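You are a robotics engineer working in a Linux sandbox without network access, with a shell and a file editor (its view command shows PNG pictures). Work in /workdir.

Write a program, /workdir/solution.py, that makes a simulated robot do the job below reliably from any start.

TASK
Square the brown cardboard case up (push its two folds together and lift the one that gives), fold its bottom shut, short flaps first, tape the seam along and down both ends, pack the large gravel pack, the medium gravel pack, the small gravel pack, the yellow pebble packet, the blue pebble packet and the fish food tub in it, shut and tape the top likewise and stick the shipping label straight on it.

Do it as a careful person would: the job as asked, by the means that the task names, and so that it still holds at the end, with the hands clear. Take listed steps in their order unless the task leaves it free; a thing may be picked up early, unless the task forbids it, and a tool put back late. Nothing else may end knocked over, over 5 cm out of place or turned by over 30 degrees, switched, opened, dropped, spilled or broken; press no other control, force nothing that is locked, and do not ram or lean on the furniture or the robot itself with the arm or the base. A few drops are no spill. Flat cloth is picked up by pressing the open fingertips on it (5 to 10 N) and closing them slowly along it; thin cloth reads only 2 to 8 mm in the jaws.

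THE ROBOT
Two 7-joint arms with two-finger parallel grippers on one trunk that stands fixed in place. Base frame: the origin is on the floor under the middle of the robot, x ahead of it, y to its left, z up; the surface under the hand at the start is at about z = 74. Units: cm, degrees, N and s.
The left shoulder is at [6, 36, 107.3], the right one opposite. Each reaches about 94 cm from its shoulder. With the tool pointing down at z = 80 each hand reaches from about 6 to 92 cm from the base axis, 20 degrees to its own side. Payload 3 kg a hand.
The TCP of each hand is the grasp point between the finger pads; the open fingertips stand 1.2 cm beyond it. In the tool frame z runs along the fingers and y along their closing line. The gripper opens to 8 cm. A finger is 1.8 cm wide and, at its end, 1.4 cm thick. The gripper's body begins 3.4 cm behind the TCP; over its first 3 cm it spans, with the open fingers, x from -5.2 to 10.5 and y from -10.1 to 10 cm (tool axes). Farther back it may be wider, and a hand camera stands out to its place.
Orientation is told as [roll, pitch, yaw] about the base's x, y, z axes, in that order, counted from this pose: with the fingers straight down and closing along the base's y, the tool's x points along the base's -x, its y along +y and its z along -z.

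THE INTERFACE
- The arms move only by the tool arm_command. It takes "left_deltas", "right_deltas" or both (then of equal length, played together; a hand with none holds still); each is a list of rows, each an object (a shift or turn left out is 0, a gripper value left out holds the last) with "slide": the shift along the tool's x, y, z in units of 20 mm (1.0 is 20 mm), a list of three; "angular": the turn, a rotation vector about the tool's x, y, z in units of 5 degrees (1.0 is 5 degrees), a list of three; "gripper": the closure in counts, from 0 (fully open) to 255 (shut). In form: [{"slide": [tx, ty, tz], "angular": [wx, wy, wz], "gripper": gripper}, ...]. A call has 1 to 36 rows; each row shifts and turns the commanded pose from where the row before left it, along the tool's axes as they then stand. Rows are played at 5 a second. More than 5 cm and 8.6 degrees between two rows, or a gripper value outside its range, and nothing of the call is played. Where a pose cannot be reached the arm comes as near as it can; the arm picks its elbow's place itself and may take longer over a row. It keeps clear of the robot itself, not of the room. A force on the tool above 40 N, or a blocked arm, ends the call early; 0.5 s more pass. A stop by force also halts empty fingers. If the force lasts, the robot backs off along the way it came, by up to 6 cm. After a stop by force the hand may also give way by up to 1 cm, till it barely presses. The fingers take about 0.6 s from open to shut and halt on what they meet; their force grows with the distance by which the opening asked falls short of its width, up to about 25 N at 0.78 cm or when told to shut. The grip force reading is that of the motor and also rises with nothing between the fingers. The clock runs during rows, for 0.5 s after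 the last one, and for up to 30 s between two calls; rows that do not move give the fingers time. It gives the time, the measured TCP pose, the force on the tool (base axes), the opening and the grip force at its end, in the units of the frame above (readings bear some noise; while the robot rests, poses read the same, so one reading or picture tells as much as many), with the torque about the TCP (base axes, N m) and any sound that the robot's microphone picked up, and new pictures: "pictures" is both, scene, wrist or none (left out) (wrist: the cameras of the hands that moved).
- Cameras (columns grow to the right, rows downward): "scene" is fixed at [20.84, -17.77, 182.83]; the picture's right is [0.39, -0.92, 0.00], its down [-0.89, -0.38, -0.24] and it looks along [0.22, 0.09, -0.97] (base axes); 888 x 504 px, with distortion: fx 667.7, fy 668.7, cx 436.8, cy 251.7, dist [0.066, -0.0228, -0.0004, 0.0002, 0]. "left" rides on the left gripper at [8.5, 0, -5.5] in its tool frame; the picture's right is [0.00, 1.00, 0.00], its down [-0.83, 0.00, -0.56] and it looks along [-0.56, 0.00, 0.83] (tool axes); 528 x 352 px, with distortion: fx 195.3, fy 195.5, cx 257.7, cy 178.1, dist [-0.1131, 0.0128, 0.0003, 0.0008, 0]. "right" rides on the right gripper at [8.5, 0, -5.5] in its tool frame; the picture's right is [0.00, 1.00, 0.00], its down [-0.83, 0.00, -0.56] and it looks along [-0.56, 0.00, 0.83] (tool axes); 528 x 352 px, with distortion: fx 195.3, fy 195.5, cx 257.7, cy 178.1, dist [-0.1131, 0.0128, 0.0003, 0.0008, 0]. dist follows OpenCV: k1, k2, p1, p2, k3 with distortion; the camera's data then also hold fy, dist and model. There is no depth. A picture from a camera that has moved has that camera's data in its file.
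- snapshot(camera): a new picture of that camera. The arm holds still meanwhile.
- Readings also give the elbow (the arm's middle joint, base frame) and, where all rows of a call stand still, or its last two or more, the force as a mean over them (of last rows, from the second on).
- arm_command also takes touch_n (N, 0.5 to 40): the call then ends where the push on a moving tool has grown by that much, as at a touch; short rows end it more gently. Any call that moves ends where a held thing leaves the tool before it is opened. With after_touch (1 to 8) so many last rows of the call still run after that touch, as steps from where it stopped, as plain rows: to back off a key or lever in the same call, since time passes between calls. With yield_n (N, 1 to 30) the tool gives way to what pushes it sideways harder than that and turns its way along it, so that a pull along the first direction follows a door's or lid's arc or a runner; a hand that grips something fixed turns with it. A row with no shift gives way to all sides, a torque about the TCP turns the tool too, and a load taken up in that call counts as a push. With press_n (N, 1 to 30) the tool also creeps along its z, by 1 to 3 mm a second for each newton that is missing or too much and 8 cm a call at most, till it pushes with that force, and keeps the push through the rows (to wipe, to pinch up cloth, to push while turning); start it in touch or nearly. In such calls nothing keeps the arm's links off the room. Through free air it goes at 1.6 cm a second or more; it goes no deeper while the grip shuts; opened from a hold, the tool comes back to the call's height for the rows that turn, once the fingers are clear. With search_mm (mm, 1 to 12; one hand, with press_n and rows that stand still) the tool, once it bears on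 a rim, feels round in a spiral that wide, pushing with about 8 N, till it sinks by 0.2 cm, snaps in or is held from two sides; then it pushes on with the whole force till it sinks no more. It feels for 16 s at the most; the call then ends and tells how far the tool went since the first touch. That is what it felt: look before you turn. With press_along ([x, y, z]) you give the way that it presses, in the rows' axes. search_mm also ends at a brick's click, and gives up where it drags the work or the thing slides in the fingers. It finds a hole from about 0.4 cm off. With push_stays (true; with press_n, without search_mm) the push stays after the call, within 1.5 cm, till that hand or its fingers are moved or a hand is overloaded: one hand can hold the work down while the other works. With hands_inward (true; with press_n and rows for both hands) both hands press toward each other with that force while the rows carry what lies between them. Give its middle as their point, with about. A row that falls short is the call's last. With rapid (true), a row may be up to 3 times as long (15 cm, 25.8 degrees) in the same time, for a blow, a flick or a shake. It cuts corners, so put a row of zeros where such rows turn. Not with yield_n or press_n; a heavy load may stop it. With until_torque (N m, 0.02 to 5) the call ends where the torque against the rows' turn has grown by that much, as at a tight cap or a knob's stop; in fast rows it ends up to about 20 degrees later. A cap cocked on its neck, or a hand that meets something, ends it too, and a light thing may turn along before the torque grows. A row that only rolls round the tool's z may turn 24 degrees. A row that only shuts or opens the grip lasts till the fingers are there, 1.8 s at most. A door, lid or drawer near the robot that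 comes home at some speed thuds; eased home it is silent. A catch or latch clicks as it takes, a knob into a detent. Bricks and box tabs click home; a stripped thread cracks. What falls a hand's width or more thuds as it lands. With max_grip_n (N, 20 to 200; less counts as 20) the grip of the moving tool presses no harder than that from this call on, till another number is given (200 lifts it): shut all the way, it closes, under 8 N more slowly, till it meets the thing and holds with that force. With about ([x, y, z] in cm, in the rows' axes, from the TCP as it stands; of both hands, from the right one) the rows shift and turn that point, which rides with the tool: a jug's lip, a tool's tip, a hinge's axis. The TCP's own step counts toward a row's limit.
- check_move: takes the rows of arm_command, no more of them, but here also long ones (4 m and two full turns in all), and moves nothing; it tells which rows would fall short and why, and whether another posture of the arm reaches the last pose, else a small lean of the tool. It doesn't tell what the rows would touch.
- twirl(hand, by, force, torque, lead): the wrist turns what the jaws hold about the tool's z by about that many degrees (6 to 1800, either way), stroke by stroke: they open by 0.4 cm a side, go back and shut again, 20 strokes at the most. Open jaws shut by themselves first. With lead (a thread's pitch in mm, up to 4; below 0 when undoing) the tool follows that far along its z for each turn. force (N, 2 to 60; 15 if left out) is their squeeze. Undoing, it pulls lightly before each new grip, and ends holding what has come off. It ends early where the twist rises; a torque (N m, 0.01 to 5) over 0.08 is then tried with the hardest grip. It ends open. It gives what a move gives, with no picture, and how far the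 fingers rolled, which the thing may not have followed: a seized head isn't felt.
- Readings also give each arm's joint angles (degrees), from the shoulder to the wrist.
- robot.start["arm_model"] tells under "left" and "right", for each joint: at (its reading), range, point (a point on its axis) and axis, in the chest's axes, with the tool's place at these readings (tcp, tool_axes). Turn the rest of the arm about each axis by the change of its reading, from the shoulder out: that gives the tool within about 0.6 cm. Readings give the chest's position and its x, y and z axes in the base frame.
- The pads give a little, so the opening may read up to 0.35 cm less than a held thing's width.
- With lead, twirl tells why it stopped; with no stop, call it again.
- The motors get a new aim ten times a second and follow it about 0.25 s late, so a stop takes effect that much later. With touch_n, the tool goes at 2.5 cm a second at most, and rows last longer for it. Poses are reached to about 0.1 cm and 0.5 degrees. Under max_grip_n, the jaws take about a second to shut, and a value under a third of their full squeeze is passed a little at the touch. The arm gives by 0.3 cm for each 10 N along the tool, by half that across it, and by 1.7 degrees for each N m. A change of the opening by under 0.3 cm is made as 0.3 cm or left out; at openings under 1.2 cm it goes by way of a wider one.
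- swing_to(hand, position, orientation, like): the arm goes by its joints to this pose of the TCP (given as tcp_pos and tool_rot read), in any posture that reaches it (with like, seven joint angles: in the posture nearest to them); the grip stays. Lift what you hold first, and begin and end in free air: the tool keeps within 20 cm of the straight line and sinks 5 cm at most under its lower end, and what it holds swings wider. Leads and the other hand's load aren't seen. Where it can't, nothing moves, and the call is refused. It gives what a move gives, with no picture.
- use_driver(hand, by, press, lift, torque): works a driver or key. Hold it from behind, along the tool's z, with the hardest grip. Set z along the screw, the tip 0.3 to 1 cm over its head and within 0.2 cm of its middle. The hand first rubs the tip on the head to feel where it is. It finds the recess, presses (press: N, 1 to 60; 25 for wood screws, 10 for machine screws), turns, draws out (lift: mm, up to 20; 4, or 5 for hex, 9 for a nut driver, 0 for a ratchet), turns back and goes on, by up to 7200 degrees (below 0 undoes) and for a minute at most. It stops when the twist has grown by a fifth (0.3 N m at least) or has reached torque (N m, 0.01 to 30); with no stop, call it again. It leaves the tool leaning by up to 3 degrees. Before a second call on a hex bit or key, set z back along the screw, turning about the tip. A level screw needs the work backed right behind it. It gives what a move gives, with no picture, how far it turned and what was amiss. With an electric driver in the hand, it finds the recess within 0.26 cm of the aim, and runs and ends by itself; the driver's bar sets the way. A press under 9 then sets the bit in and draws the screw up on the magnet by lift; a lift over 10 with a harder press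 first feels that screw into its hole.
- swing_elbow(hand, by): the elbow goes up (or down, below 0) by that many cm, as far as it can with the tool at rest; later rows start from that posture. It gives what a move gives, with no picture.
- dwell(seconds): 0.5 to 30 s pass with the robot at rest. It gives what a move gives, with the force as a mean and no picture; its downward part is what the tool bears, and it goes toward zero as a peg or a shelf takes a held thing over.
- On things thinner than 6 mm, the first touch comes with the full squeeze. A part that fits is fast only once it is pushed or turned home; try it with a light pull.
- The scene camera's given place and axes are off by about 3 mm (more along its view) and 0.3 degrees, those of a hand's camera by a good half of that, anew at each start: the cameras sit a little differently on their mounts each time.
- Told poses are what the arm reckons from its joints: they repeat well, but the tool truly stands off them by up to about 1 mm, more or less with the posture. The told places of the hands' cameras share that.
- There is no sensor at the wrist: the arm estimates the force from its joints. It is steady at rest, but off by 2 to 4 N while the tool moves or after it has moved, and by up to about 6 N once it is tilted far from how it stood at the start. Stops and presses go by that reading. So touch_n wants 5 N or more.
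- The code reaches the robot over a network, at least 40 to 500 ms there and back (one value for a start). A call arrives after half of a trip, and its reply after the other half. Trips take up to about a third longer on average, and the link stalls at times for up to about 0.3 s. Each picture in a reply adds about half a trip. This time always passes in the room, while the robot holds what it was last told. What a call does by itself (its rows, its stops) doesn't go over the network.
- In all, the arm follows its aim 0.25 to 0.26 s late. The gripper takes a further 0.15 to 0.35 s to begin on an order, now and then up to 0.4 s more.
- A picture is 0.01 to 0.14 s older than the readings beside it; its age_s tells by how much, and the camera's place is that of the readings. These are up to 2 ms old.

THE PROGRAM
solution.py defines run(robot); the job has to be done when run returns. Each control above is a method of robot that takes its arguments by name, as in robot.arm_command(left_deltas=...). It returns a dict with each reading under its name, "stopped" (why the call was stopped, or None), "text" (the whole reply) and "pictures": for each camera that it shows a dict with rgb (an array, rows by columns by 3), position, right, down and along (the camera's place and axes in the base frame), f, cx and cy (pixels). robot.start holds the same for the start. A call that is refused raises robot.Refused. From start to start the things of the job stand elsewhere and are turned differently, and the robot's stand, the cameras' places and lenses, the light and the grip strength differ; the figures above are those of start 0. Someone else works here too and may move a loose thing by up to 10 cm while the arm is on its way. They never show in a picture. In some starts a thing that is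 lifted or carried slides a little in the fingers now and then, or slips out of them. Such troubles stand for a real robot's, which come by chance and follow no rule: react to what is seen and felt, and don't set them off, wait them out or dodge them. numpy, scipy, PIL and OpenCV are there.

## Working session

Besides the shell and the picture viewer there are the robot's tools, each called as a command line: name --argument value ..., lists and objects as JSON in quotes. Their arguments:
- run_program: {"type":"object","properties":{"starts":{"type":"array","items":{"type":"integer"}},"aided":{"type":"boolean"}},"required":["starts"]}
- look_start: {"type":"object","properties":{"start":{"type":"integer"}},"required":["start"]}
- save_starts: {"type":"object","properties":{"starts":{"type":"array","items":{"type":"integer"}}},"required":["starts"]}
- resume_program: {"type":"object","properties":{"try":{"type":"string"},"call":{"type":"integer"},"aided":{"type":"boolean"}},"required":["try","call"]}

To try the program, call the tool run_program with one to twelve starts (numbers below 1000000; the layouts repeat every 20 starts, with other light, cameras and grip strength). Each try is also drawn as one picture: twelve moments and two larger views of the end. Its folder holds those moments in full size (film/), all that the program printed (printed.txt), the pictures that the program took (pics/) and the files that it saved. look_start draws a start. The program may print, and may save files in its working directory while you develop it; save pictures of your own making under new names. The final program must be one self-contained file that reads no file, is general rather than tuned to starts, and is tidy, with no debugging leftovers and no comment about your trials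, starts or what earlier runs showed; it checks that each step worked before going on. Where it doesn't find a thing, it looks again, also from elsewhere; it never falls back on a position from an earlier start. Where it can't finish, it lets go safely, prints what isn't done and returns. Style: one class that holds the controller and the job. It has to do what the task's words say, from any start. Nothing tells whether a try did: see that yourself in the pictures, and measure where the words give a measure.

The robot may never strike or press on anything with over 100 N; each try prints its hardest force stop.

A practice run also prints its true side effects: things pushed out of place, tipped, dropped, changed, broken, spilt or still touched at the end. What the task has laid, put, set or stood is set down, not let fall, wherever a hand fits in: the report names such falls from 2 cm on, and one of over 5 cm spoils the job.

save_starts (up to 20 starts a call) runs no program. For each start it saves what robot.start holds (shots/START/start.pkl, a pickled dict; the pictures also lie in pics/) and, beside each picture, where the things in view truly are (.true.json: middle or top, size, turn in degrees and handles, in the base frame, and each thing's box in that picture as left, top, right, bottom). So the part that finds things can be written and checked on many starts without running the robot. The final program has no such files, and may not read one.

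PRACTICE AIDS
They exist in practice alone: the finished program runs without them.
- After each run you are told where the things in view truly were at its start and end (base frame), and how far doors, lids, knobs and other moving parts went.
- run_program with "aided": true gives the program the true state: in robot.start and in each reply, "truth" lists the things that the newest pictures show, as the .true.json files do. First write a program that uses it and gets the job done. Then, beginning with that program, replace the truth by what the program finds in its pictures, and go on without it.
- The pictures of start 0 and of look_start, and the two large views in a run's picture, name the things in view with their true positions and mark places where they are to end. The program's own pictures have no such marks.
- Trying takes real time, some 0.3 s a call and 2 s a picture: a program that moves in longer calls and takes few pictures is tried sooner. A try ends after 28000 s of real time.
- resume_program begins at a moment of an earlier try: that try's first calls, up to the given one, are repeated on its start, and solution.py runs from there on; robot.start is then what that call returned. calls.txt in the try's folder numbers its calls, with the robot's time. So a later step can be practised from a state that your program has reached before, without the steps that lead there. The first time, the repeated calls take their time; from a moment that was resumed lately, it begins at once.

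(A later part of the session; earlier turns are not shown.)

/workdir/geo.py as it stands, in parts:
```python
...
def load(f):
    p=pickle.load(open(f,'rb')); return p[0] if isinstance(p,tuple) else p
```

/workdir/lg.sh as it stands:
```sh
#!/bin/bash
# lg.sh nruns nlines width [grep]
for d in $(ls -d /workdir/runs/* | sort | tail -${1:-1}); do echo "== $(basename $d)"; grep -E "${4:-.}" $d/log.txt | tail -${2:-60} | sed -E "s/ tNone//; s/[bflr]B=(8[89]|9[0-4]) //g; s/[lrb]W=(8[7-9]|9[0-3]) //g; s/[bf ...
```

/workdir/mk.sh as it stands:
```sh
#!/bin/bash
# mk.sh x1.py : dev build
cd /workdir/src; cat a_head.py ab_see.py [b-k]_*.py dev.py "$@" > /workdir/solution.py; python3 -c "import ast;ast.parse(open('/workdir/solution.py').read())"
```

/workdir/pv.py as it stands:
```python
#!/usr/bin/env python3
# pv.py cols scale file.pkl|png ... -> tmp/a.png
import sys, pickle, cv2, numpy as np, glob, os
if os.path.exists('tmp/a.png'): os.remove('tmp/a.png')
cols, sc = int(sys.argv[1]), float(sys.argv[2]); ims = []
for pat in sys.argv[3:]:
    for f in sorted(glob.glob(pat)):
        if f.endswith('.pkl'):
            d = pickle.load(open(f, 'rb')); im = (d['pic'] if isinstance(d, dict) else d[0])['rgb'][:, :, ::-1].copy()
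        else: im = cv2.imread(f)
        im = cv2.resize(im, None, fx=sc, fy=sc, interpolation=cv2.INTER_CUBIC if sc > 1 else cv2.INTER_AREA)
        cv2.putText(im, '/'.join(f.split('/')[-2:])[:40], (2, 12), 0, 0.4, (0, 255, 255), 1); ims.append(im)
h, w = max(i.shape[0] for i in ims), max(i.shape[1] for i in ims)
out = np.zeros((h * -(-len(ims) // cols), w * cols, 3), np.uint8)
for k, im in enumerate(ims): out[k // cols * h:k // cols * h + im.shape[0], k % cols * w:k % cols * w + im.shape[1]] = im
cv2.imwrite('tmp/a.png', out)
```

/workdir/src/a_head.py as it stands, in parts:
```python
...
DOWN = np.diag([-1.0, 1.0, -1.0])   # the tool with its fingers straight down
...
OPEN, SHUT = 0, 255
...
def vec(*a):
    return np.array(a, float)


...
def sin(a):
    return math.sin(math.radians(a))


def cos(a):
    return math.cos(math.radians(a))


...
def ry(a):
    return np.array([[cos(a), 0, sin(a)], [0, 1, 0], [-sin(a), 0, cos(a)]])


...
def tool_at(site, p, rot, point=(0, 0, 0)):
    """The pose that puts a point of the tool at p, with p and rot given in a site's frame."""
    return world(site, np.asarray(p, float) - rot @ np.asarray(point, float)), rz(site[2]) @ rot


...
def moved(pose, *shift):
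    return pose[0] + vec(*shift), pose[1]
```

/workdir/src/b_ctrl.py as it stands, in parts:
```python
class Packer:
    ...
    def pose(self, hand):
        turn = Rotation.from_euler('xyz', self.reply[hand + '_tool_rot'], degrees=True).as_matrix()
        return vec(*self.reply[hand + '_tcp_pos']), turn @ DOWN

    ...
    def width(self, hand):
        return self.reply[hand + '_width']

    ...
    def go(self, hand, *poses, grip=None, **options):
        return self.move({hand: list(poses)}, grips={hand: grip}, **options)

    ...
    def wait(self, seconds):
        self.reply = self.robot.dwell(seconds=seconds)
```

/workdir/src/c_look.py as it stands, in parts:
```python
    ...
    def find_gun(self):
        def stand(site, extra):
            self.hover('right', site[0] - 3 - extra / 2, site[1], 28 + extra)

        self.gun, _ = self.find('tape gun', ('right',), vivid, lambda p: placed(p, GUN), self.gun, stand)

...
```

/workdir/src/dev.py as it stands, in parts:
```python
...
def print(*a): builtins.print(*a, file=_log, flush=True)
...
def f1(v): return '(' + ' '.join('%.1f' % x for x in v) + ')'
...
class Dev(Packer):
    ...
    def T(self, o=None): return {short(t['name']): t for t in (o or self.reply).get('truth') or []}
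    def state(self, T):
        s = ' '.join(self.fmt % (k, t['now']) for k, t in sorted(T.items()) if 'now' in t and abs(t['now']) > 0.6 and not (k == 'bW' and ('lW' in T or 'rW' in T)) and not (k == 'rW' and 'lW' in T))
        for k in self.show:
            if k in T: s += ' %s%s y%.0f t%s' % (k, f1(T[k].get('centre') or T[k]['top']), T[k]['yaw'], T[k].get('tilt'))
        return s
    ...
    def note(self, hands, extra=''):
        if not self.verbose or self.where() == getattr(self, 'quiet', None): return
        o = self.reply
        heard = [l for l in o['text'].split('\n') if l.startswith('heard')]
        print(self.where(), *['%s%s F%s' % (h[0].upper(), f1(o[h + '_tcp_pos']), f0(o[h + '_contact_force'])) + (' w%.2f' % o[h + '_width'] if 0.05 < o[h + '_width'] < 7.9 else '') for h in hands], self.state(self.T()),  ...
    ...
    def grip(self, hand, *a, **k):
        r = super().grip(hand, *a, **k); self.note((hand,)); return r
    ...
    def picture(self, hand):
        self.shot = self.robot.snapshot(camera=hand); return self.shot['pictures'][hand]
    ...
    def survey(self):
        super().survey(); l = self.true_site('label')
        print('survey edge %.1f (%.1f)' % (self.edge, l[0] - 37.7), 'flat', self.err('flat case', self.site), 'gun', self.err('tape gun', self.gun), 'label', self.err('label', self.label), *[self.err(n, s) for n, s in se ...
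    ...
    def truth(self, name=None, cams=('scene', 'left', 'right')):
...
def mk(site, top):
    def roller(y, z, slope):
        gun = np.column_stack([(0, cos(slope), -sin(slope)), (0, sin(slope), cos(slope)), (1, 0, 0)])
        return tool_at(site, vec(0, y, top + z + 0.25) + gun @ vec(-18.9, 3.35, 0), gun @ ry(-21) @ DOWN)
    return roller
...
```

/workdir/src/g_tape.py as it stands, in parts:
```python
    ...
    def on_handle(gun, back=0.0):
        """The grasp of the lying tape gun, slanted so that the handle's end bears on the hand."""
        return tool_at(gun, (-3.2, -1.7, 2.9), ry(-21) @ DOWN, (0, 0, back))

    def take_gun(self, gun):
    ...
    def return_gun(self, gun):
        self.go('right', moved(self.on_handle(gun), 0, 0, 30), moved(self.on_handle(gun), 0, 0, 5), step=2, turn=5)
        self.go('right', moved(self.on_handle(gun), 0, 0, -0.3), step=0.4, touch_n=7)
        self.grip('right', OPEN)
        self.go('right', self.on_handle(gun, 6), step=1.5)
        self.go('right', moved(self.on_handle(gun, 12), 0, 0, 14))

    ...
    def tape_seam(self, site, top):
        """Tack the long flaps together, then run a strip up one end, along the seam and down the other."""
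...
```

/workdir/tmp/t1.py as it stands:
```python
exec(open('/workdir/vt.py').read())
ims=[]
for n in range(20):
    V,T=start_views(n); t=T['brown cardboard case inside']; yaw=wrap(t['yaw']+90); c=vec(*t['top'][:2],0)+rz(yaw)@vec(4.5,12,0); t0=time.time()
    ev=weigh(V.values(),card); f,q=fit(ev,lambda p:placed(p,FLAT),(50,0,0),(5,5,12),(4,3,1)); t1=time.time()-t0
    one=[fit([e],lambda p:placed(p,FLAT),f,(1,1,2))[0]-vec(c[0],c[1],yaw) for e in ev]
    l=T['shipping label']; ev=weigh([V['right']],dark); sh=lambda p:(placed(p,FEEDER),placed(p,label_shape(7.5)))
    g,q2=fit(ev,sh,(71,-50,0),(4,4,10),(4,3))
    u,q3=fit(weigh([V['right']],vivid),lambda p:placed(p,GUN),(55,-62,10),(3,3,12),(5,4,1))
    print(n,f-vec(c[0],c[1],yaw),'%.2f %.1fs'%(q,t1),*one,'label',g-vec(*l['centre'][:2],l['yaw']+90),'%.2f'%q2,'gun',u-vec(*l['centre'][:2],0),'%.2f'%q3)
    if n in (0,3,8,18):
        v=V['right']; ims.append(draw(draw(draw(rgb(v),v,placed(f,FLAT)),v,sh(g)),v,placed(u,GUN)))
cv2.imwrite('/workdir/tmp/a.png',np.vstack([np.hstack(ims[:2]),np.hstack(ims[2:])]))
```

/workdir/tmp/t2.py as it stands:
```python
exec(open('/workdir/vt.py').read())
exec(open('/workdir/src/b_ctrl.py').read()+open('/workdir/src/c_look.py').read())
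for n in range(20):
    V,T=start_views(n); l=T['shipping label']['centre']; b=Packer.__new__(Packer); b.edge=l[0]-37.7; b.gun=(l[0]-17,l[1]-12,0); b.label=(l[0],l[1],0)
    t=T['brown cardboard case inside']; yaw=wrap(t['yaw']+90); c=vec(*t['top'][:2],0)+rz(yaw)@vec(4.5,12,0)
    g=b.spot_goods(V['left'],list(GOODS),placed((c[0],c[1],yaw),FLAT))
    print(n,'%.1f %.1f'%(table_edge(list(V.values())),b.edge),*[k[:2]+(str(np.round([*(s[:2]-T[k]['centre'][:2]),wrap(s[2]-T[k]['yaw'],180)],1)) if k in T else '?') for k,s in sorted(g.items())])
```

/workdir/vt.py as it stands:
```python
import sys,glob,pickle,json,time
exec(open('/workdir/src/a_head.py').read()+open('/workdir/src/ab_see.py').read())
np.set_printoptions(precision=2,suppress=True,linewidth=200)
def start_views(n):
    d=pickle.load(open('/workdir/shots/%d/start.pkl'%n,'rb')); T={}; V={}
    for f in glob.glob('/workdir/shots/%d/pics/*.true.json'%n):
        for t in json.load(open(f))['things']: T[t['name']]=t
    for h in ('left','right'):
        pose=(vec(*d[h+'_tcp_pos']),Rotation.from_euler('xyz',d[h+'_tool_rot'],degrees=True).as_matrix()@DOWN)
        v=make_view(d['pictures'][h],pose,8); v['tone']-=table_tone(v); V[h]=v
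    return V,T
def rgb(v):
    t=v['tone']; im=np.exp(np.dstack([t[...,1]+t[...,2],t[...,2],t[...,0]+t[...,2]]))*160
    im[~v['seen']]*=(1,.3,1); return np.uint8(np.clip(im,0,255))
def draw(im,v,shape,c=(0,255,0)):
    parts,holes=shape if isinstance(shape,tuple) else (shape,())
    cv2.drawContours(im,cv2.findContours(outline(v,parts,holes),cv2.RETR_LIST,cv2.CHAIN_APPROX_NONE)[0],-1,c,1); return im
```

View /workdir/tmp/a.png

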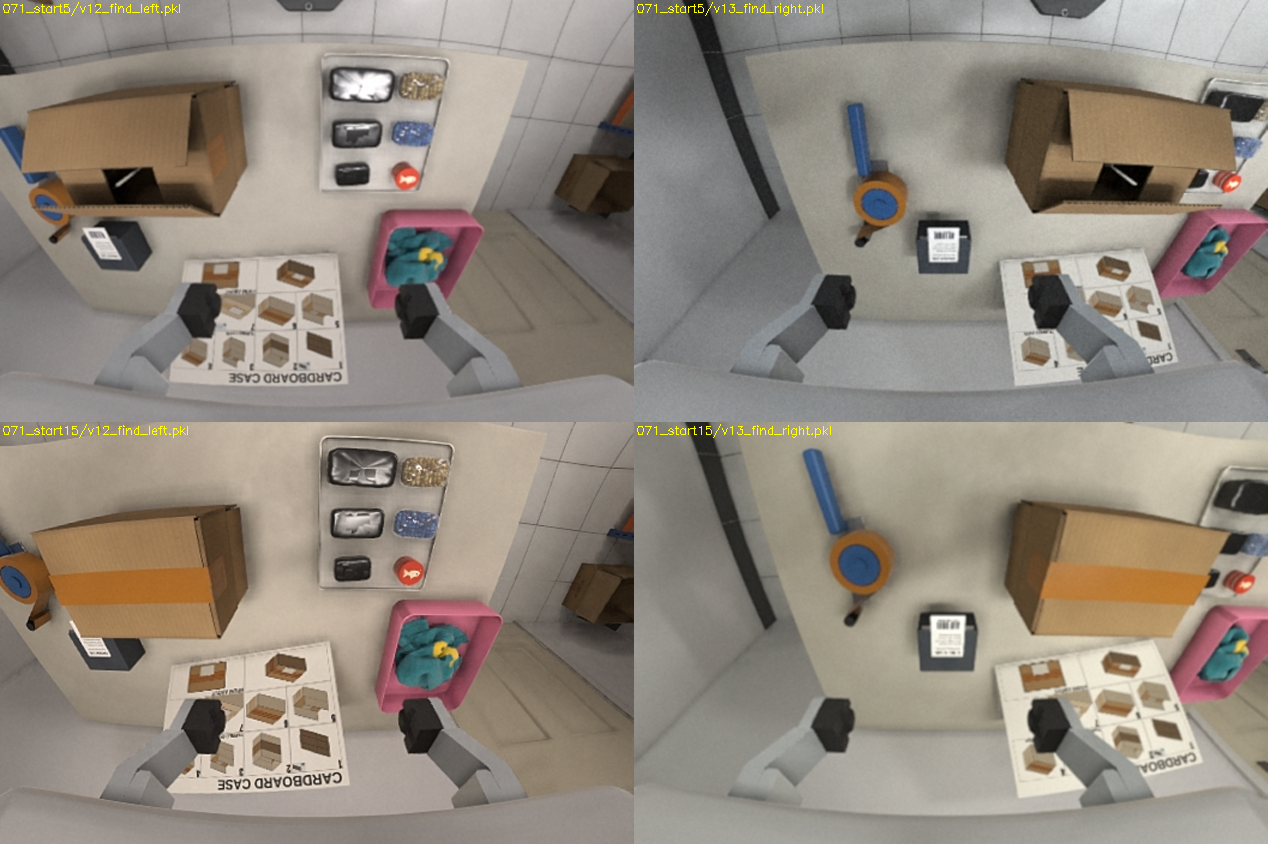

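resume_program --try "071_start5" --call 96 --aided true

```text
start 5: the program ran to its end; ended at 359 s after 54 calls; force stops 0; side effects: none; picture: runs/072_start5/film.png
truly, at the start (base frame, cm): brown cardboard case middle [53.4, -15.6, 74.1], turned -78.0 degrees; large gravel pack middle [45.4, 8.3, 76.3], turned -91.0 degrees; brown cardboard case inside top [49.0, -16.5, 82.3], turned -78.0 degrees; medium gravel pack middle [53.7, 8.4, 76.0], turned -88.0 degrees; small gravel pack middle [62.0, 8.5, 75.8], turned -85.0 degrees; yellow pebble packet middle [45.3, 19.0, 75.7], turned -87.0 degrees; blue pebble packet middle [53.6, 19.1, 75.7], turned -92.0 degrees; fish food tub middle [61.9, 19.2, 76.3], turned -89.0 degrees; shipping label middle [76.5, -50.0, 81.5], turned -90.0 degrees; order tray middle [53.6, 12.9, 74.6], turned -89.0 degrees; brown cardboard case back wall middle [56.5, -31.3, 75.0], turned to 178.0 degrees (shut 90.0, open 0.0); brown cardboard case back top flap middle [65.4, -29.5, 75.0], turned to 0.0 degrees (shut 90.0, open 0.0); brown cardboard case back bottom flap middle [47.7, -33.1, 75.0], turned to 0.0 degrees (shut 90.0, open 0.0); brown cardboard case front top flap middle [62.2, -13.8, 74.1], turned to 0.0 degrees (shut 90.0, open 0.0); brown cardboard case left wall middle [52.6, -11.7, 74.8], turned to 2.0 degrees (shut 90.0, open 0.0); brown cardboard case left top flap middle [61.1, -10.0, 74.8], turned to 0.0 degrees (shut 90.0, open 0.0)
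truly, at the end (base frame, cm): brown cardboard case middle [44.6, -24.9, 87.0], turned -90.0 degrees; large gravel pack middle [45.4, 8.3, 76.3], turned -91.0 degrees; brown cardboard case inside top [52.7, -24.9, 91.5], turned -90.0 degrees; medium gravel pack middle [53.7, 8.4, 76.0], turned -88.0 degrees; small gravel pack middle [62.0, 8.5, 75.8], turned -85.0 degrees; yellow pebble packet middle [45.3, 19.0, 75.7], turned -87.0 degrees; blue pebble packet middle [53.6, 19.1, 75.7], turned -92.0 degrees; fish food tub middle [61.9, 19.2, 76.3], turned -89.0 degrees; shipping label middle [76.5, -50.0, 81.5], turned -90.0 degrees; brown cardboard case left bottom flap middle [52.7, -16.9, 91.7], turned to 90.4 degrees (shut 90.0, open 0.0); brown cardboard case right bottom flap middle [52.7, -33.1, 91.7], turned to 90.2 degrees (shut 90.0, open 0.0); brown cardboard case left wall middle [52.8, -12.9, 87.0], turned to 89.1 degrees (shut 90.0, open 0.0); brown cardboard case right wall middle [52.7, -37.2, 87.0], turned to 89.1 degrees (shut 90.0, open 0.0); brown cardboard case front bottom flap middle [48.6, -24.9, 92.0], turned to 90.3 degrees (shut 90.0, open 0.0); brown cardboard case back bottom flap middle [56.8, -25.2, 92.0], turned to 89.9 degrees (shut 90.0, open 0.0); brown cardboard case left top flap middle [52.8, -12.9, 78.3], turned to 0.0 degrees (shut 90.0, open 0.0)
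truly, parts that move: brown cardboard case back wall turns from 90 (shut) to 0 (open) degrees: 178 at the start, 46.3 to 178 on the way, 90.9 at the end; brown cardboard case back top flap turns from 90 (shut) to 0 (open) degrees: 0 at the start, -0.1 to 1.8 on the way, 1.3 at the end; brown cardboard case back bottom flap turns from 90 (shut) to 0 (open) degrees: 0 at the start, 0 to 90.3 on the way, 89.9 at the end; brown cardboard case front top flap turns from 90 (shut) to 0 (open) degrees: 0 at the start, 0 to 2.3 on the way, 1.3 at the end; brown cardboard case left wall turns from 90 (shut) to 0 (open) degrees: 2 at the start, 2 to 133.7 on the way, 89.1 at the end; brown cardboard case left top flap turns from 90 (shut) to 0 (open) degrees: 0 at the start, 0 to 0.1 on the way, 0 at the end; brown cardboard case front bottom flap turns from 90 (shut) to 0 (open) degrees: 0 at the start, 0 to 90.3 on the way, 90.3 at the end; brown cardboard case left bottom flap turns from 90 (shut) to 0 (open) degrees: 0 at the start, 0 to 148.5 on the way, 90.4 at the end
```

```bash
cd /workdir && ./lg.sh 1 100 200; ./pv.py 4 0.45 'runs/071_start5/film/*'; ls runs/071_start5/film
```

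```text
== 072_start5
hold_seam:806 L(52.6 -17.7 107.6) F(-4 1 -1) bB=53 fB=51 
hold_seam:807 L(52.6 -17.7 100.6) F(-2 1 -2) bB=53 fB=51 
hold_seam:808 L(52.6 -17.7 94.2) F(-2 1 7) bB=82 fB=82 
hold_seam:809 L(52.6 -17.7 93.6) F(-3 3 9) w7.88 
hover:463 R(58.8 -64.3 102.2) F(-1 1 -2) 
t247 tape gun(64.0 -64.1 -1.6) err(nan nan nan) q0.60 
take_gun:784 R(58.8 -64.3 116.1) F(0 0 -2) 
take_gun:784 R(56.5 -65.7 102.2) F(0 2 0) 
take_gun:785 R(59.5 -65.8 80.7) F(0 1 0) 
take_gun:786 R(60.8 -66.0 77.2) F(-1 0 3) 
take_gun:788 R(60.8 -65.9 77.1) F(-1 1 4) w2.18 
take_gun:790 R(60.8 -65.8 79.9) F(-1 1 -5) w2.18 
take_gun:791 R(60.8 -65.8 106.9) F(0 0 -6) w2.18 
tape_seam:823 R(53.0 -48.5 114.6) F(-2 0 -6) w2.18 
tape_seam:824 R(52.8 -34.4 111.0) F(0 -1 -5) w2.18 
tape_seam:825 R(52.8 -34.5 109.2) F(0 -2 1) w2.18  heard: rip
tape_seam:826 R(52.9 -38.5 109.2) F(-1 0 0) w2.18  heard: rip
tape_seam:827 R(52.8 -38.4 119.4) F(-2 0 -5) w2.18  heard: snap
tape_seam:828 R(53.0 -46.4 115.5) F(0 -1 -6) w2.18 
tape_seam:829 L(45.9 -17.0 94.7) F(-3 1 -3) 
tape_seam:830 L(45.9 -17.1 93.5) F(-3 3 15) 
tape_seam:832 R(52.4 -9.3 105.2) F(-1 0 -5) w2.18 
tape_seam:833 R(52.4 -11.8 105.2) F(0 7 -7) w2.26  heard: rip
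tape_seam:834 R(52.4 -12.8 106.9) F(0 6 -6) w2.26  heard: rip
tape_seam:835 R(52.4 -16.1 108.6) F(-1 6 -6) w2.26  heard: rip
tape_seam:836 R(52.5 -20.4 109.1) F(-2 2 -1) w2.22  heard: rip
tape_seam:838 R(52.6 -25.8 108.5) F(-1 0 0) w2.22  heard: rip
tape_seam:838 R(52.7 -33.9 108.5) F(-1 -1 1) w2.22  heard: rip, rip
tape_seam:838 R(52.8 -41.9 108.5) F(0 0 1) w2.22  heard: rip, rip
tape_seam:838 R(52.9 -45.9 108.5) F(-1 1 1) w2.22  heard: rip
tape_seam:839 R(53.0 -55.9 98.2) F(-1 -1 -6) w2.18 
tape_seam:840 R(53.0 -54.7 98.2) F(-1 -2 -6) w2.18 
tape_seam:842 R(53.0 -54.7 96.7) F(-1 0 -5) w2.18 
tape_seam:842 R(53.0 -54.7 95.2) F(-1 -1 -5) w2.18 
tape_seam:842 R(53.0 -54.8 94.1) F(-2 -1 -6) w2.18 
tape_seam:843 R(53.0 -49.5 116.3) F(-1 -2 -7) w2.18 
tape_seam:844 L(45.9 -17.1 103.6) F(-4 2 -5) 
return_gu:794 R(60.7 -65.9 81.8) F(-1 1 -4) w2.18  heard: snap
return_gu:795 R(60.6 -65.9 77.1) F(2 0 -3) w2.18 touch
return_gu:796 R(60.6 -65.9 77.2) F(0 0 1) 
return_gu:797 R(58.6 -65.7 82.5) F(1 0 -1) 
return_gu:798 R(56.4 -65.6 102.0) F(1 1 -1) 
hover:463 L(46.0 -17.1 116.0) F(-3 2 -3) 
hover:463 L(50.8 -0.3 114.0) F(-2 0 -2) 
hover:465 L(50.8 -0.3 114.0) F(-2 0 -1) 
hover:463 R(56.4 -65.6 115.9) F(-1 0 -2) 
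hover:463 R(50.7 -50.4 113.9) F(0 0 -2) 
t358 case(52.8 -25.2 0.0) err(0.0 -0.2 0.3) q0.61 rB=90
tape (np.float64(0.0), [np.float64(6.5), np.float64(1.0)])
00_0s.png
01_28s.png
02_46s.png
03_71s.png
04_110s.png
05_133s.png
06_183s.png
07_218s.png
08_274s.png
09_339s.png
10_401s.png
11_455s.png
```

```bash
cd /workdir && python3 - <<'E'
import pickle
d=pickle.load(open('runs/071_start5/v11_find_right.pkl','rb'))
for k,v in d['truth'].items(): print(k, v['name'])
import json,glob
for n in range(20):
    names=set()
    for f in glob.glob('shots/%d/pics/*.true.json'%n)+glob.glob('shots/%d/*.true.json'%n):
        t=json.load(open(f)); t=t if isinstance(t,list) else t.get('things',t)
        for x in t:
            if 'gun' in x['name'] or 'tape' in x['name']: names.add((x['name'],tuple(x.get('centre',())),x['yaw']))
    print(n,names)
E
cat runs/072_start5/calls.txt | sed -n 96,112p
```

```text
case brown cardboard case
large large gravel pack
inside brown cardboard case inside
medium medium gravel pack
small small gravel pack
yellow yellow pebble packet
blue blue pebble packet
tub fish food tub
label shipping label
lB brown cardboard case left bottom flap
lW brown cardboard case left wall
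fB brown cardboard case front bottom flap
bB brown cardboard case back bottom flap
bW brown cardboard case back wall
rB brown cardboard case right bottom flap
lT brown cardboard case left top flap
0 set()
1 set()
2 set()
3 set()
4 set()
5 set()
6 set()
7 set()
8 set()
9 set()
10 set()
11 set()
12 set()
13 set()
14 set()
15 set()
16 set()
17 set()
18 set()
19 set()
96 233.6 s arm_command
97 236.2 s swing_to
98 237.7 s arm_command
99 239.5 s arm_command
100 242.3 s arm_command
101 244.0 s arm_command
102 245.6 s swing_to
103 247.1 s arm_command
104 247.4 s snapshot
105 249.3 s arm_command
106 250.9 s swing_to
107 252.5 s arm_command
108 254.4 s arm_command
109 256.8 s arm_command
110 258.7 s arm_command
111 260.4 s arm_command
112 264.0 s arm_command
```

```bash
cd /workdir && ls shots/0 shots/0/pics; python3 - <<'E'
import json,glob
for n in range(20):
    names=set()
    for f in glob.glob('shots/%d/**/*.true.json'%n, recursive=True):
        t=json.load(open(f)); t=t if isinstance(t,list) else t.get('things',t)
        for x in t:
            if 'case' not in x['name'] and 'pack' not in x['name']: names.add(x['name'])
    print(n,names)
E
grep -n "gun" vt.py tmp/t1.py tmp/t2.py | head
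```

```text
shots/0:
pics
start.pkl

shots/0/pics:
000_left.json
000_left.png
000_left.true.json
000_right.json
000_right.png
000_right.true.json
000_scene.json
000_scene.png
000_scene.true.json
0 {'shipping label', 'fish food tub', 'order tray'}
1 {'shipping label', 'fish food tub', 'teal t-shirt', 'pink washing tub', 'order tray'}
2 {'shipping label', 'fish food tub', 'order tray'}
3 {'shipping label', 'fish food tub', 'order tray', 'label feeder'}
4 {'shipping label', 'fish food tub', 'order tray', 'label feeder'}
5 {'shipping label', 'fish food tub', 'order tray'}
6 {'shipping label', 'fish food tub', 'order tray'}
7 {'shipping label', 'fish food tub', 'teal t-shirt', 'pink washing tub', 'order tray'}
8 {'shipping label', 'fish food tub', 'teal t-shirt', 'order tray'}
9 {'shipping label', 'fish food tub', 'order tray'}
10 {'shipping label', 'fish food tub', 'teal t-shirt', 'pink washing tub', 'order tray'}
11 {'shipping label', 'fish food tub', 'teal t-shirt', 'pink washing tub', 'order tray'}
12 {'shipping label', 'fish food tub', 'teal t-shirt'}
13 {'shipping label', 'fish food tub', 'order tray'}
14 {'shipping label', 'fish food tub'}
15 {'shipping label', 'fish food tub', 'teal t-shirt'}
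16 {'shipping label', 'fish food tub', 'teal t-shirt', 'order tray'}
17 {'shipping label', 'fish food tub', 'teal t-shirt', 'pink washing tub', 'label feeder', 'order tray'}
18 {'shipping label', 'fish food tub', 'teal t-shirt', 'pink washing tub', 'order tray'}
19 {'shipping label', 'fish food tub', 'teal t-shirt', 'pink washing tub', 'label feeder'}
tmp/t1.py:10:    print(n,f-vec(c[0],c[1],yaw),'%.2f %.1fs'%(q,t1),*one,'label',g-vec(*l['centre'][:2],l['yaw']+90),'%.2f'%q2,'gun',u-vec(*l['centre'][:2],0),'%.2f'%q3)
tmp/t2.py:4:    V,T=start_views(n); l=T['shipping label']['centre']; b=Packer.__new__(Packer); b.edge=l[0]-37.7; b.gun=(l[0]-17,l[1]-12,0); b.label=(l[0],l[1],0)
```

```bash
cd /workdir && cat > src/x12.py <<'E'
def main(b):
    b.verbose = True
    d = pickle.load(open('/workdir/runs/071_start5/v11_find_right.pkl', 'rb'))
    b.site = d['site']; roller = mk(b.site, 18.15)
    def snap(n):
        for h in ('right', 'left'):
            o = b.robot.snapshot(camera=h); pickle.dump(dict(pic=o['pictures'][h], pose=b.pose(h), rpose=b.pose('right'), width=b.width(h), truth=b.T(o)), open('g%s_%s.pkl' % (n, h), 'wb'))
            print(n, h, [(k, v['centre'], v['yaw'], v.get('tilt')) for k, v in b.T(o).items() if 'gun' in k or 'tape' in k])
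    snap(0)
    b.go('right', roller(-16, 6, 55), step=3, turn=6)
    snap(1)
    b.go('right', roller(-2, 3, 55), step=3, turn=6)
    snap(2)
E
./mk.sh x12.py
```

```text
(no output)
```

resume_program --try "072_start5" --call 112 --aided true

```text
start 5: the program ran to its end; ended at 272 s after 8 calls; force stops 0; side effects: order box back bottom is still touched; order box front bottom is still touched; tape gun is still touched; picture: runs/073_start5/film.png
truly, at the start (base frame, cm): brown cardboard case middle [53.4, -15.6, 74.1], turned -78.0 degrees; large gravel pack middle [45.4, 8.3, 76.3], turned -91.0 degrees; brown cardboard case inside top [49.0, -16.5, 82.3], turned -78.0 degrees; medium gravel pack middle [53.7, 8.4, 76.0], turned -88.0 degrees; small gravel pack middle [62.0, 8.5, 75.8], turned -85.0 degrees; yellow pebble packet middle [45.3, 19.0, 75.7], turned -87.0 degrees; blue pebble packet middle [53.6, 19.1, 75.7], turned -92.0 degrees; fish food tub middle [61.9, 19.2, 76.3], turned -89.0 degrees; shipping label middle [76.5, -50.0, 81.5], turned -90.0 degrees; order tray middle [53.6, 12.9, 74.6], turned -89.0 degrees; brown cardboard case back wall middle [56.5, -31.3, 75.0], turned to 178.0 degrees (shut 90.0, open 0.0); brown cardboard case back top flap middle [65.4, -29.5, 75.0], turned to 0.0 degrees (shut 90.0, open 0.0); brown cardboard case back bottom flap middle [47.7, -33.1, 75.0], turned to 0.0 degrees (shut 90.0, open 0.0); brown cardboard case front top flap middle [62.2, -13.8, 74.1], turned to 0.0 degrees (shut 90.0, open 0.0); brown cardboard case left wall middle [52.6, -11.7, 74.8], turned to 2.0 degrees (shut 90.0, open 0.0); brown cardboard case left top flap middle [61.1, -10.0, 74.8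], turned to 0.0 degrees (shut 90.0, open 0.0)
truly, at the end (base frame, cm): brown cardboard case middle [44.6, -24.9, 87.0], turned -90.0 degrees; large gravel pack middle [45.4, 8.3, 76.3], turned -91.0 degrees; brown cardboard case inside top [52.7, -24.9, 91.5], turned -90.0 degrees; small gravel pack middle [62.0, 8.5, 75.8], turned -85.0 degrees; yellow pebble packet middle [45.3, 19.0, 75.7], turned -87.0 degrees; brown cardboard case left bottom flap middle [52.8, -16.9, 91.7], turned to 90.4 degrees (shut 90.0, open 0.0); blue tape gun middle [52.8, -32.3, 111.3], turned 87.0 degrees; brown cardboard case left wall middle [52.8, -12.9, 87.0], turned to 89.1 degrees (shut 90.0, open 0.0); brown cardboard case front bottom flap middle [48.6, -24.9, 92.0], turned to 90.3 degrees (shut 90.0, open 0.0); brown cardboard case back bottom flap middle [56.9, -25.2, 92.0], turned to 90.0 degrees (shut 90.0, open 0.0); brown cardboard case back wall middle [60.9, -25.2, 87.0], turned to 90.9 degrees (shut 90.0, open 0.0); brown cardboard case right bottom flap middle [52.8, -33.1, 91.7], turned to 90.2 degrees (shut 90.0, open 0.0); brown cardboard case left top flap middle [52.8, -12.9, 78.3], turned to 0.1 degrees (shut 90.0, open 0.0); brown cardboard case front top flap middle [44.7, -24.9, 78.0], turned to 1.3 degrees (shut 90.0, open 0.0); brown cardboard case right wall middle [52.7, -37.2, 87.0], turned to 89.1 degrees (shut 90.0, open 0.0); brown cardboard case right top flap middle [52.7, -37.2, 78.3], turned to -0.0 degrees (shut 90.0, open 0.0)
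truly, parts that move: brown cardboard case back wall turns from 90 (shut) to 0 (open) degrees: 178 at the start, 90.9 to 178 on the way, 90.9 at the end; brown cardboard case back top flap turns from 90 (shut) to 0 (open) degrees: 0 at the start, 0 to 0 on the way, 0 at the end; brown cardboard case back bottom flap turns from 90 (shut) to 0 (open) degrees: 0 at the start, 0 to 90.1 on the way, 90 at the end; brown cardboard case front top flap turns from 90 (shut) to 0 (open) degrees: 0 at the start, 0 to 1.3 on the way, 1.3 at the end; brown cardboard case left wall turns from 90 (shut) to 0 (open) degrees: 2 at the start, 2 to 89.1 on the way, 89.1 at the end; brown cardboard case left top flap turns from 90 (shut) to 0 (open) degrees: 0 at the start, 0 to 0.1 on the way, 0.1 at the end; brown cardboard case right bottom flap turns from 90 (shut) to 0 (open) degrees: 90.2 at the start, 90.2 to 90.2 on the way, 90.2 at the end; brown cardboard case left bottom flap turns from 90 (shut) to 0 (open) degrees: 90.4 at the start, 90.4 to 90.4 on the way, 90.4 at the end
```

```bash
cd /workdir && ./lg.sh 1 100 200; ./pv.py 2 1.2 'runs/073_start5/g*.pkl'
```

```text
== 073_start5
0 right [('gun', [63.8, -64.1, 106.8], -1.0, 2)]
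0 left [('gun', [63.8, -64.1, 106.8], -1.0, 2)]
main:1144 R(53.1 -49.4 115.9) F(-1 -1 -6) w2.18 
1 right [('gun', [53.0, -46.3, 114.4], 86.0, 88)]
1 left [('gun', [53.0, -46.3, 114.3], 87.0, 88)]
main:1146 R(52.9 -35.4 112.7) F(0 0 -5) w2.18 
2 right [('gun', [52.8, -32.3, 111.2], 87.0, 88)]
2 left [('gun', [52.8, -32.3, 111.3], 87.0, 88)]
```

View /workdir/tmp/a.png

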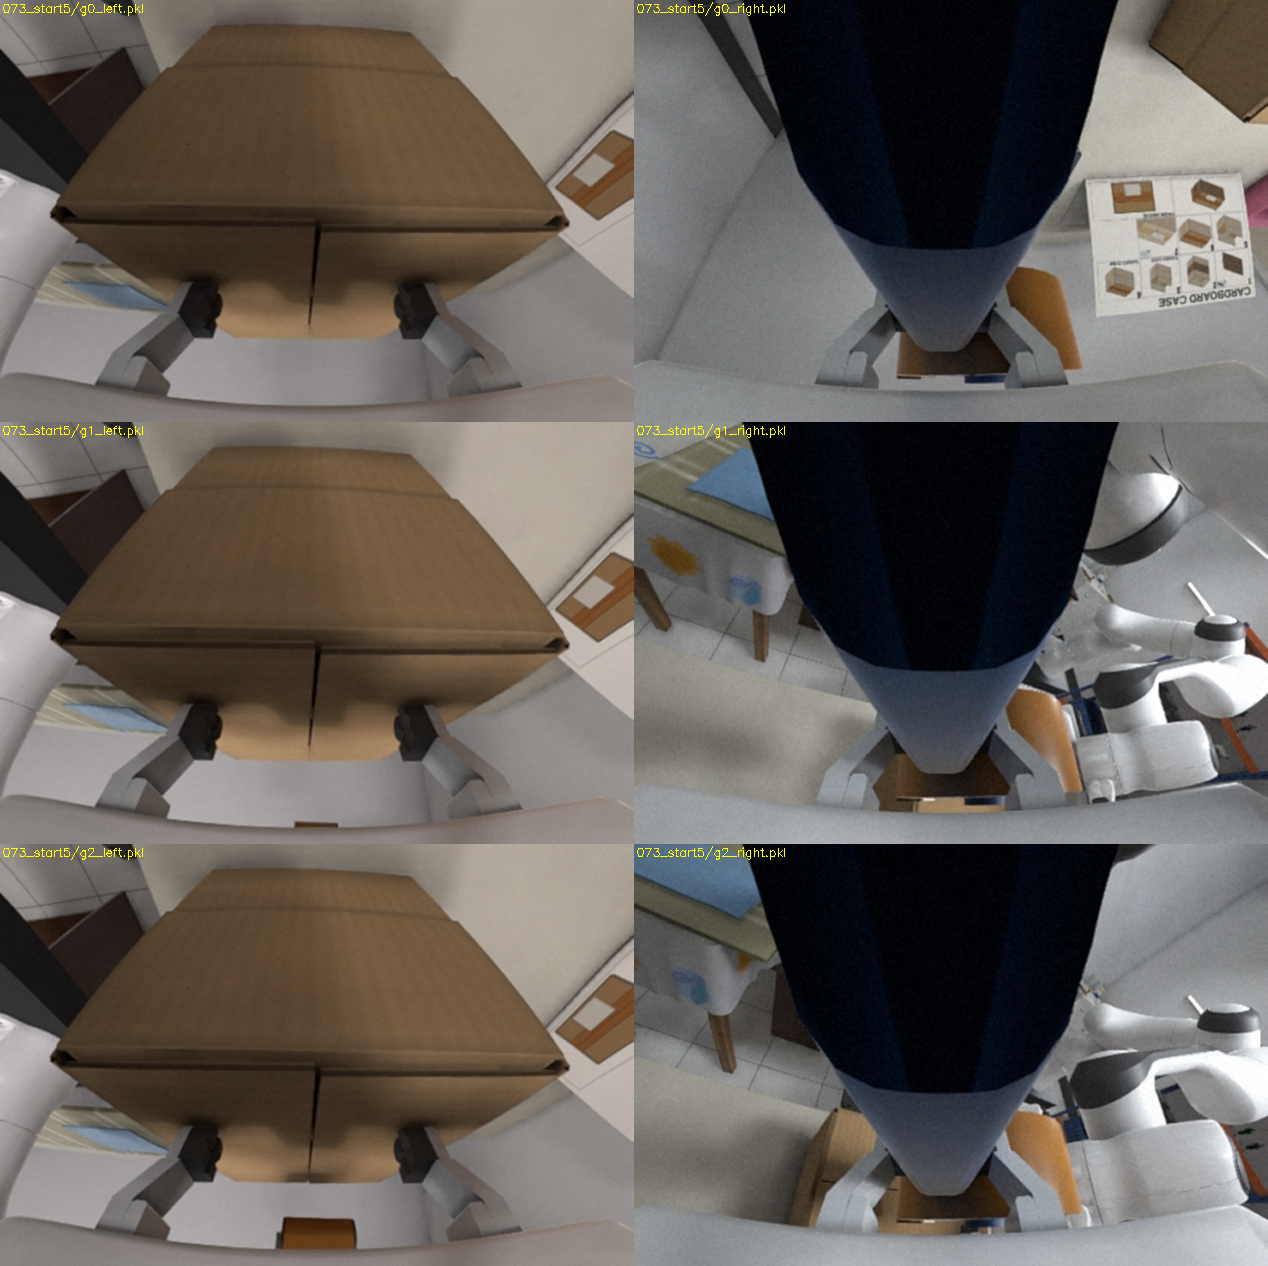

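```bash
cd /workdir && python3 - <<'E'
p='src/dev.py'; s=open(p).read()
s=s.replace("""        for k in self.show:""","""        if 'gun' in T and 1.5 < self.width('right') < 3:
            p, R = self.pose('right'); s += ' gun' + f1(ry(-21).T @ ry(21) @ ry(-21) @ DOWN @ R.T @ (vec(*T['gun']['centre']) - p)) + 't%s' % T['gun'].get('tilt')
        for k in self.show:""")
s=s.replace("ry(-21).T @ ry(21) @ ry(-21) @ DOWN @ R.T","ry(-21) @ DOWN @ R.T")
open(p,'w').write(s)
E
cat > src/x12.py <<'E'
def main(b):
    b.verbose = True
    d = pickle.load(open('/workdir/runs/071_start5/v11_find_right.pkl', 'rb'))
    b.site = d['site']; b.picture('right'); b.note(('right',))
    b.tape_seam(b.site, 18.15)
E
./mk.sh x12.py
```

```text
(no output)
```

resume_program --try "071_start5" --call 114 --aided true

```text
start 5: the program ran to its end; ended at 331 s after 25 calls; force stops 0; side effects: none; picture: runs/074_start5/film.png
truly, at the start (base frame, cm): brown cardboard case middle [53.4, -15.6, 74.1], turned -78.0 degrees; large gravel pack middle [45.4, 8.3, 76.3], turned -91.0 degrees; brown cardboard case inside top [49.0, -16.5, 82.3], turned -78.0 degrees; medium gravel pack middle [53.7, 8.4, 76.0], turned -88.0 degrees; small gravel pack middle [62.0, 8.5, 75.8], turned -85.0 degrees; yellow pebble packet middle [45.3, 19.0, 75.7], turned -87.0 degrees; blue pebble packet middle [53.6, 19.1, 75.7], turned -92.0 degrees; fish food tub middle [61.9, 19.2, 76.3], turned -89.0 degrees; shipping label middle [76.5, -50.0, 81.5], turned -90.0 degrees; order tray middle [53.6, 12.9, 74.6], turned -89.0 degrees; brown cardboard case back wall middle [56.5, -31.3, 75.0], turned to 178.0 degrees (shut 90.0, open 0.0); brown cardboard case back top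 flap middle [65.4, -29.5, 75.0], turned to 0.0 degrees (shut 90.0, open 0.0); brown cardboard case back bottom flap middle [47.7, -33.1, 75.0], turned to 0.0 degrees (shut 90.0, open 0.0); brown cardboard case front top flap middle [62.2, -13.8, 74.1], turned to 0.0 degrees (shut 90.0, open 0.0); brown cardboard case left wall middle [52.6, -11.7, 74.8], turned to 2.0 degrees (shut 90.0, open 0.0); brown cardboard case left top flap middle [61.1, -10.0, 74.8], turned to 0.0 degrees (shut 90.0, open 0.0)
truly, at the end (base frame, cm): brown cardboard case middle [44.7, -24.9, 87.0], turned -90.0 degrees; large gravel pack middle [45.4, 8.3, 76.3], turned -91.0 degrees; medium gravel pack middle [53.7, 8.4, 76.0], turned -88.0 degrees; small gravel pack middle [62.0, 8.5, 75.8], turned -85.0 degrees; yellow pebble packet middle [45.3, 19.0, 75.7], turned -87.0 degrees; blue pebble packet middle [53.6, 19.1, 75.7], turned -92.0 degrees; fish food tub middle [61.9, 19.2, 76.3], turned -89.0 degrees; shipping label middle [76.5, -50.0, 81.5], turned -90.0 degrees; brown cardboard case front bottom flap middle [48.0, -24.9, 94.5], turned to 53.4 degrees (shut 90.0, open 0.0); brown cardboard case left bottom flap middle [52.9, -17.0, 91.7], turned to 90.3 degrees (shut 90.0, open 0.0); brown cardboard case back bottom flap middle [57.8, -25.2, 94.5], turned to 53.2 degrees (shut 90.0, open 0.0); brown cardboard case left wall middle [53.0, -12.9, 87.0], turned to 89.0 degrees (shut 90.0, open 0.0); brown cardboard case right bottom flap middle [52.9, -33.2, 91.7], turned to 90.1 degrees (shut 90.0, open 0.0); brown cardboard case back wall middle [61.1, -25.3, 87.0], turned to 91.0 degrees (shut 90.0, open 0.0); brown cardboard case left top flap middle [53.0, -12.9, 78.3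], turned to 0.0 degrees (shut 90.0, open 0.0); brown cardboard case front top flap middle [44.8, -24.9, 78.0], turned to 0.2 degrees (shut 90.0, open 0.0)
truly, parts that move: brown cardboard case back wall turns from 90 (shut) to 0 (open) degrees: 178 at the start, 90.9 to 178 on the way, 91 at the end; brown cardboard case back top flap turns from 90 (shut) to 0 (open) degrees: 0 at the start, 0 to 0 on the way, 0 at the end; brown cardboard case back bottom flap turns from 90 (shut) to 0 (open) degrees: 0 at the start, 0 to 90.2 on the way, 53.2 at the end; brown cardboard case front top flap turns from 90 (shut) to 0 (open) degrees: 0 at the start, 0 to 3.4 on the way, 0.2 at the end; brown cardboard case left wall turns from 90 (shut) to 0 (open) degrees: 2 at the start, 2 to 89.1 on the way, 89 at the end; brown cardboard case left top flap turns from 90 (shut) to 0 (open) degrees: 0 at the start, 0 to 0.1 on the way, 0 at the end; brown cardboard case right bottom flap turns from 90 (shut) to 0 (open) degrees: 90.2 at the start, 90.1 to 90.2 on the way, 90.1 at the end; brown cardboard case left bottom flap turns from 90 (shut) to 0 (open) degrees: 90.4 at the start, 90.3 to 90.4 on the way, 90.3 at the end
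```

```bash
cd /workdir && ./lg.sh 1 100 200
```

```text
== 074_start5
main:1140 R(60.7 -65.7 87.3) F(0 0 -2) bB=86 fB=85 
tape_seam:823 R(53.0 -48.5 114.5) F(-2 0 -2) bB=85 fB=85 
tape_seam:824 R(52.9 -34.4 111.0) F(0 0 -1) bB=85 fB=85 
tape_seam:825 R(52.9 -34.4 109.2) F(0 -1 -2) bB=85 fB=85 
tape_seam:826 R(52.9 -38.5 109.2) F(-1 0 -2) bB=85 fB=85 
tape_seam:827 R(52.8 -38.4 119.4) F(-2 -1 -2) bB=85 fB=85 
tape_seam:828 R(52.9 -46.4 115.5) F(-1 0 -1) bB=85 fB=85 
tape_seam:829 L(46.0 -17.1 94.5) F(-2 3 1) bB=53 fB=71 fT=3 
tape_seam:830 L(45.9 -17.3 93.5) F(-3 3 24) bB=53 
tape_seam:832 R(52.4 -9.3 105.4) F(-1 0 -1) bB=53 
tape_seam:833 R(52.4 -12.0 105.3) F(0 1 -2) bB=53 
tape_seam:834 R(52.4 -13.0 107.0) F(0 1 -2) bB=53 
tape_seam:835 R(52.5 -16.2 108.7) F(-1 1 -1) bB=53 
tape_seam:836 R(52.6 -20.4 109.1) F(-2 -1 -2) bB=53 
tape_seam:838 R(52.6 -25.8 108.5) F(-1 -1 -1) bB=53 
tape_seam:838 R(52.7 -33.9 108.4) F(-2 -1 -1) bB=53 
tape_seam:838 R(52.9 -41.9 108.4) F(-1 -1 -1) bB=53 
tape_seam:838 R(52.9 -45.9 108.4) F(-1 1 -2) bB=53 
tape_seam:839 R(53.0 -55.8 98.2) F(-1 0 -1) bB=53 
tape_seam:840 R(53.1 -54.6 98.2) F(-1 -1 -2) bB=53 
tape_seam:842 R(53.0 -54.6 96.7) F(-1 0 -1) bB=53 
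tape_seam:842 R(52.9 -54.5 95.2) F(-2 -1 -1) bB=53 
tape_seam:842 R(53.0 -54.6 94.1) F(-2 -1 -2) bB=53 
tape_seam:843 R(53.0 -49.6 116.4) F(-2 -2 -2) bB=53 
tape_seam:844 L(46.0 -17.1 103.3) F(-4 2 -5) bB=53 fB=53 
```

```bash
cd /workdir
cat > src/x13.py <<'E'
def main(b):
    b.survey()
    site = (50, -26, 0)
    def roller(y, z, slope):
        gun = np.column_stack([(0, cos(slope), -sin(slope)), (0, sin(slope), cos(slope)), (1, 0, 0)])
        return tool_at(site, vec(0, y, 14 + z + 0.25) + gun @ vec(-17.3, 3.35, 0), gun @ ry(-21) @ DOWN)
    b.find_gun(); home = b.gun
    for k in range(5):
        try:
            b.verbose = False
            b.take_gun(b.gun); b.picture('right'); b.wait(0.5)
            b.verbose = True; b.note(('right',))
            b.go('right', roller(-16, 6, 55), step=3, turn=6)
            b.go('right', roller(10, 6, 70), roller(15, 2, 82), step=2, turn=5)
            b.go('right', roller(-14, 0, 50), step=1)
            b.go('right', roller(-14, 0, 12), step=1, turn=5)
            b.go('right', roller(-17, 8, 55), step=1)
            b.go('right', moved(b.on_handle(home), 0, 0, 30), step=2, turn=5)
            b.verbose = False
            b.return_gun(home)
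        except Trouble as e:
            print('EXC', e, b.reply['text'][:600].replace('\n', ' | '))
            b.verbose = False; b.grip('right', OPEN); b.truth('slip%d' % k)
        b.find_gun()
E
./mk.sh x13.py
```

```text
(no output)
```

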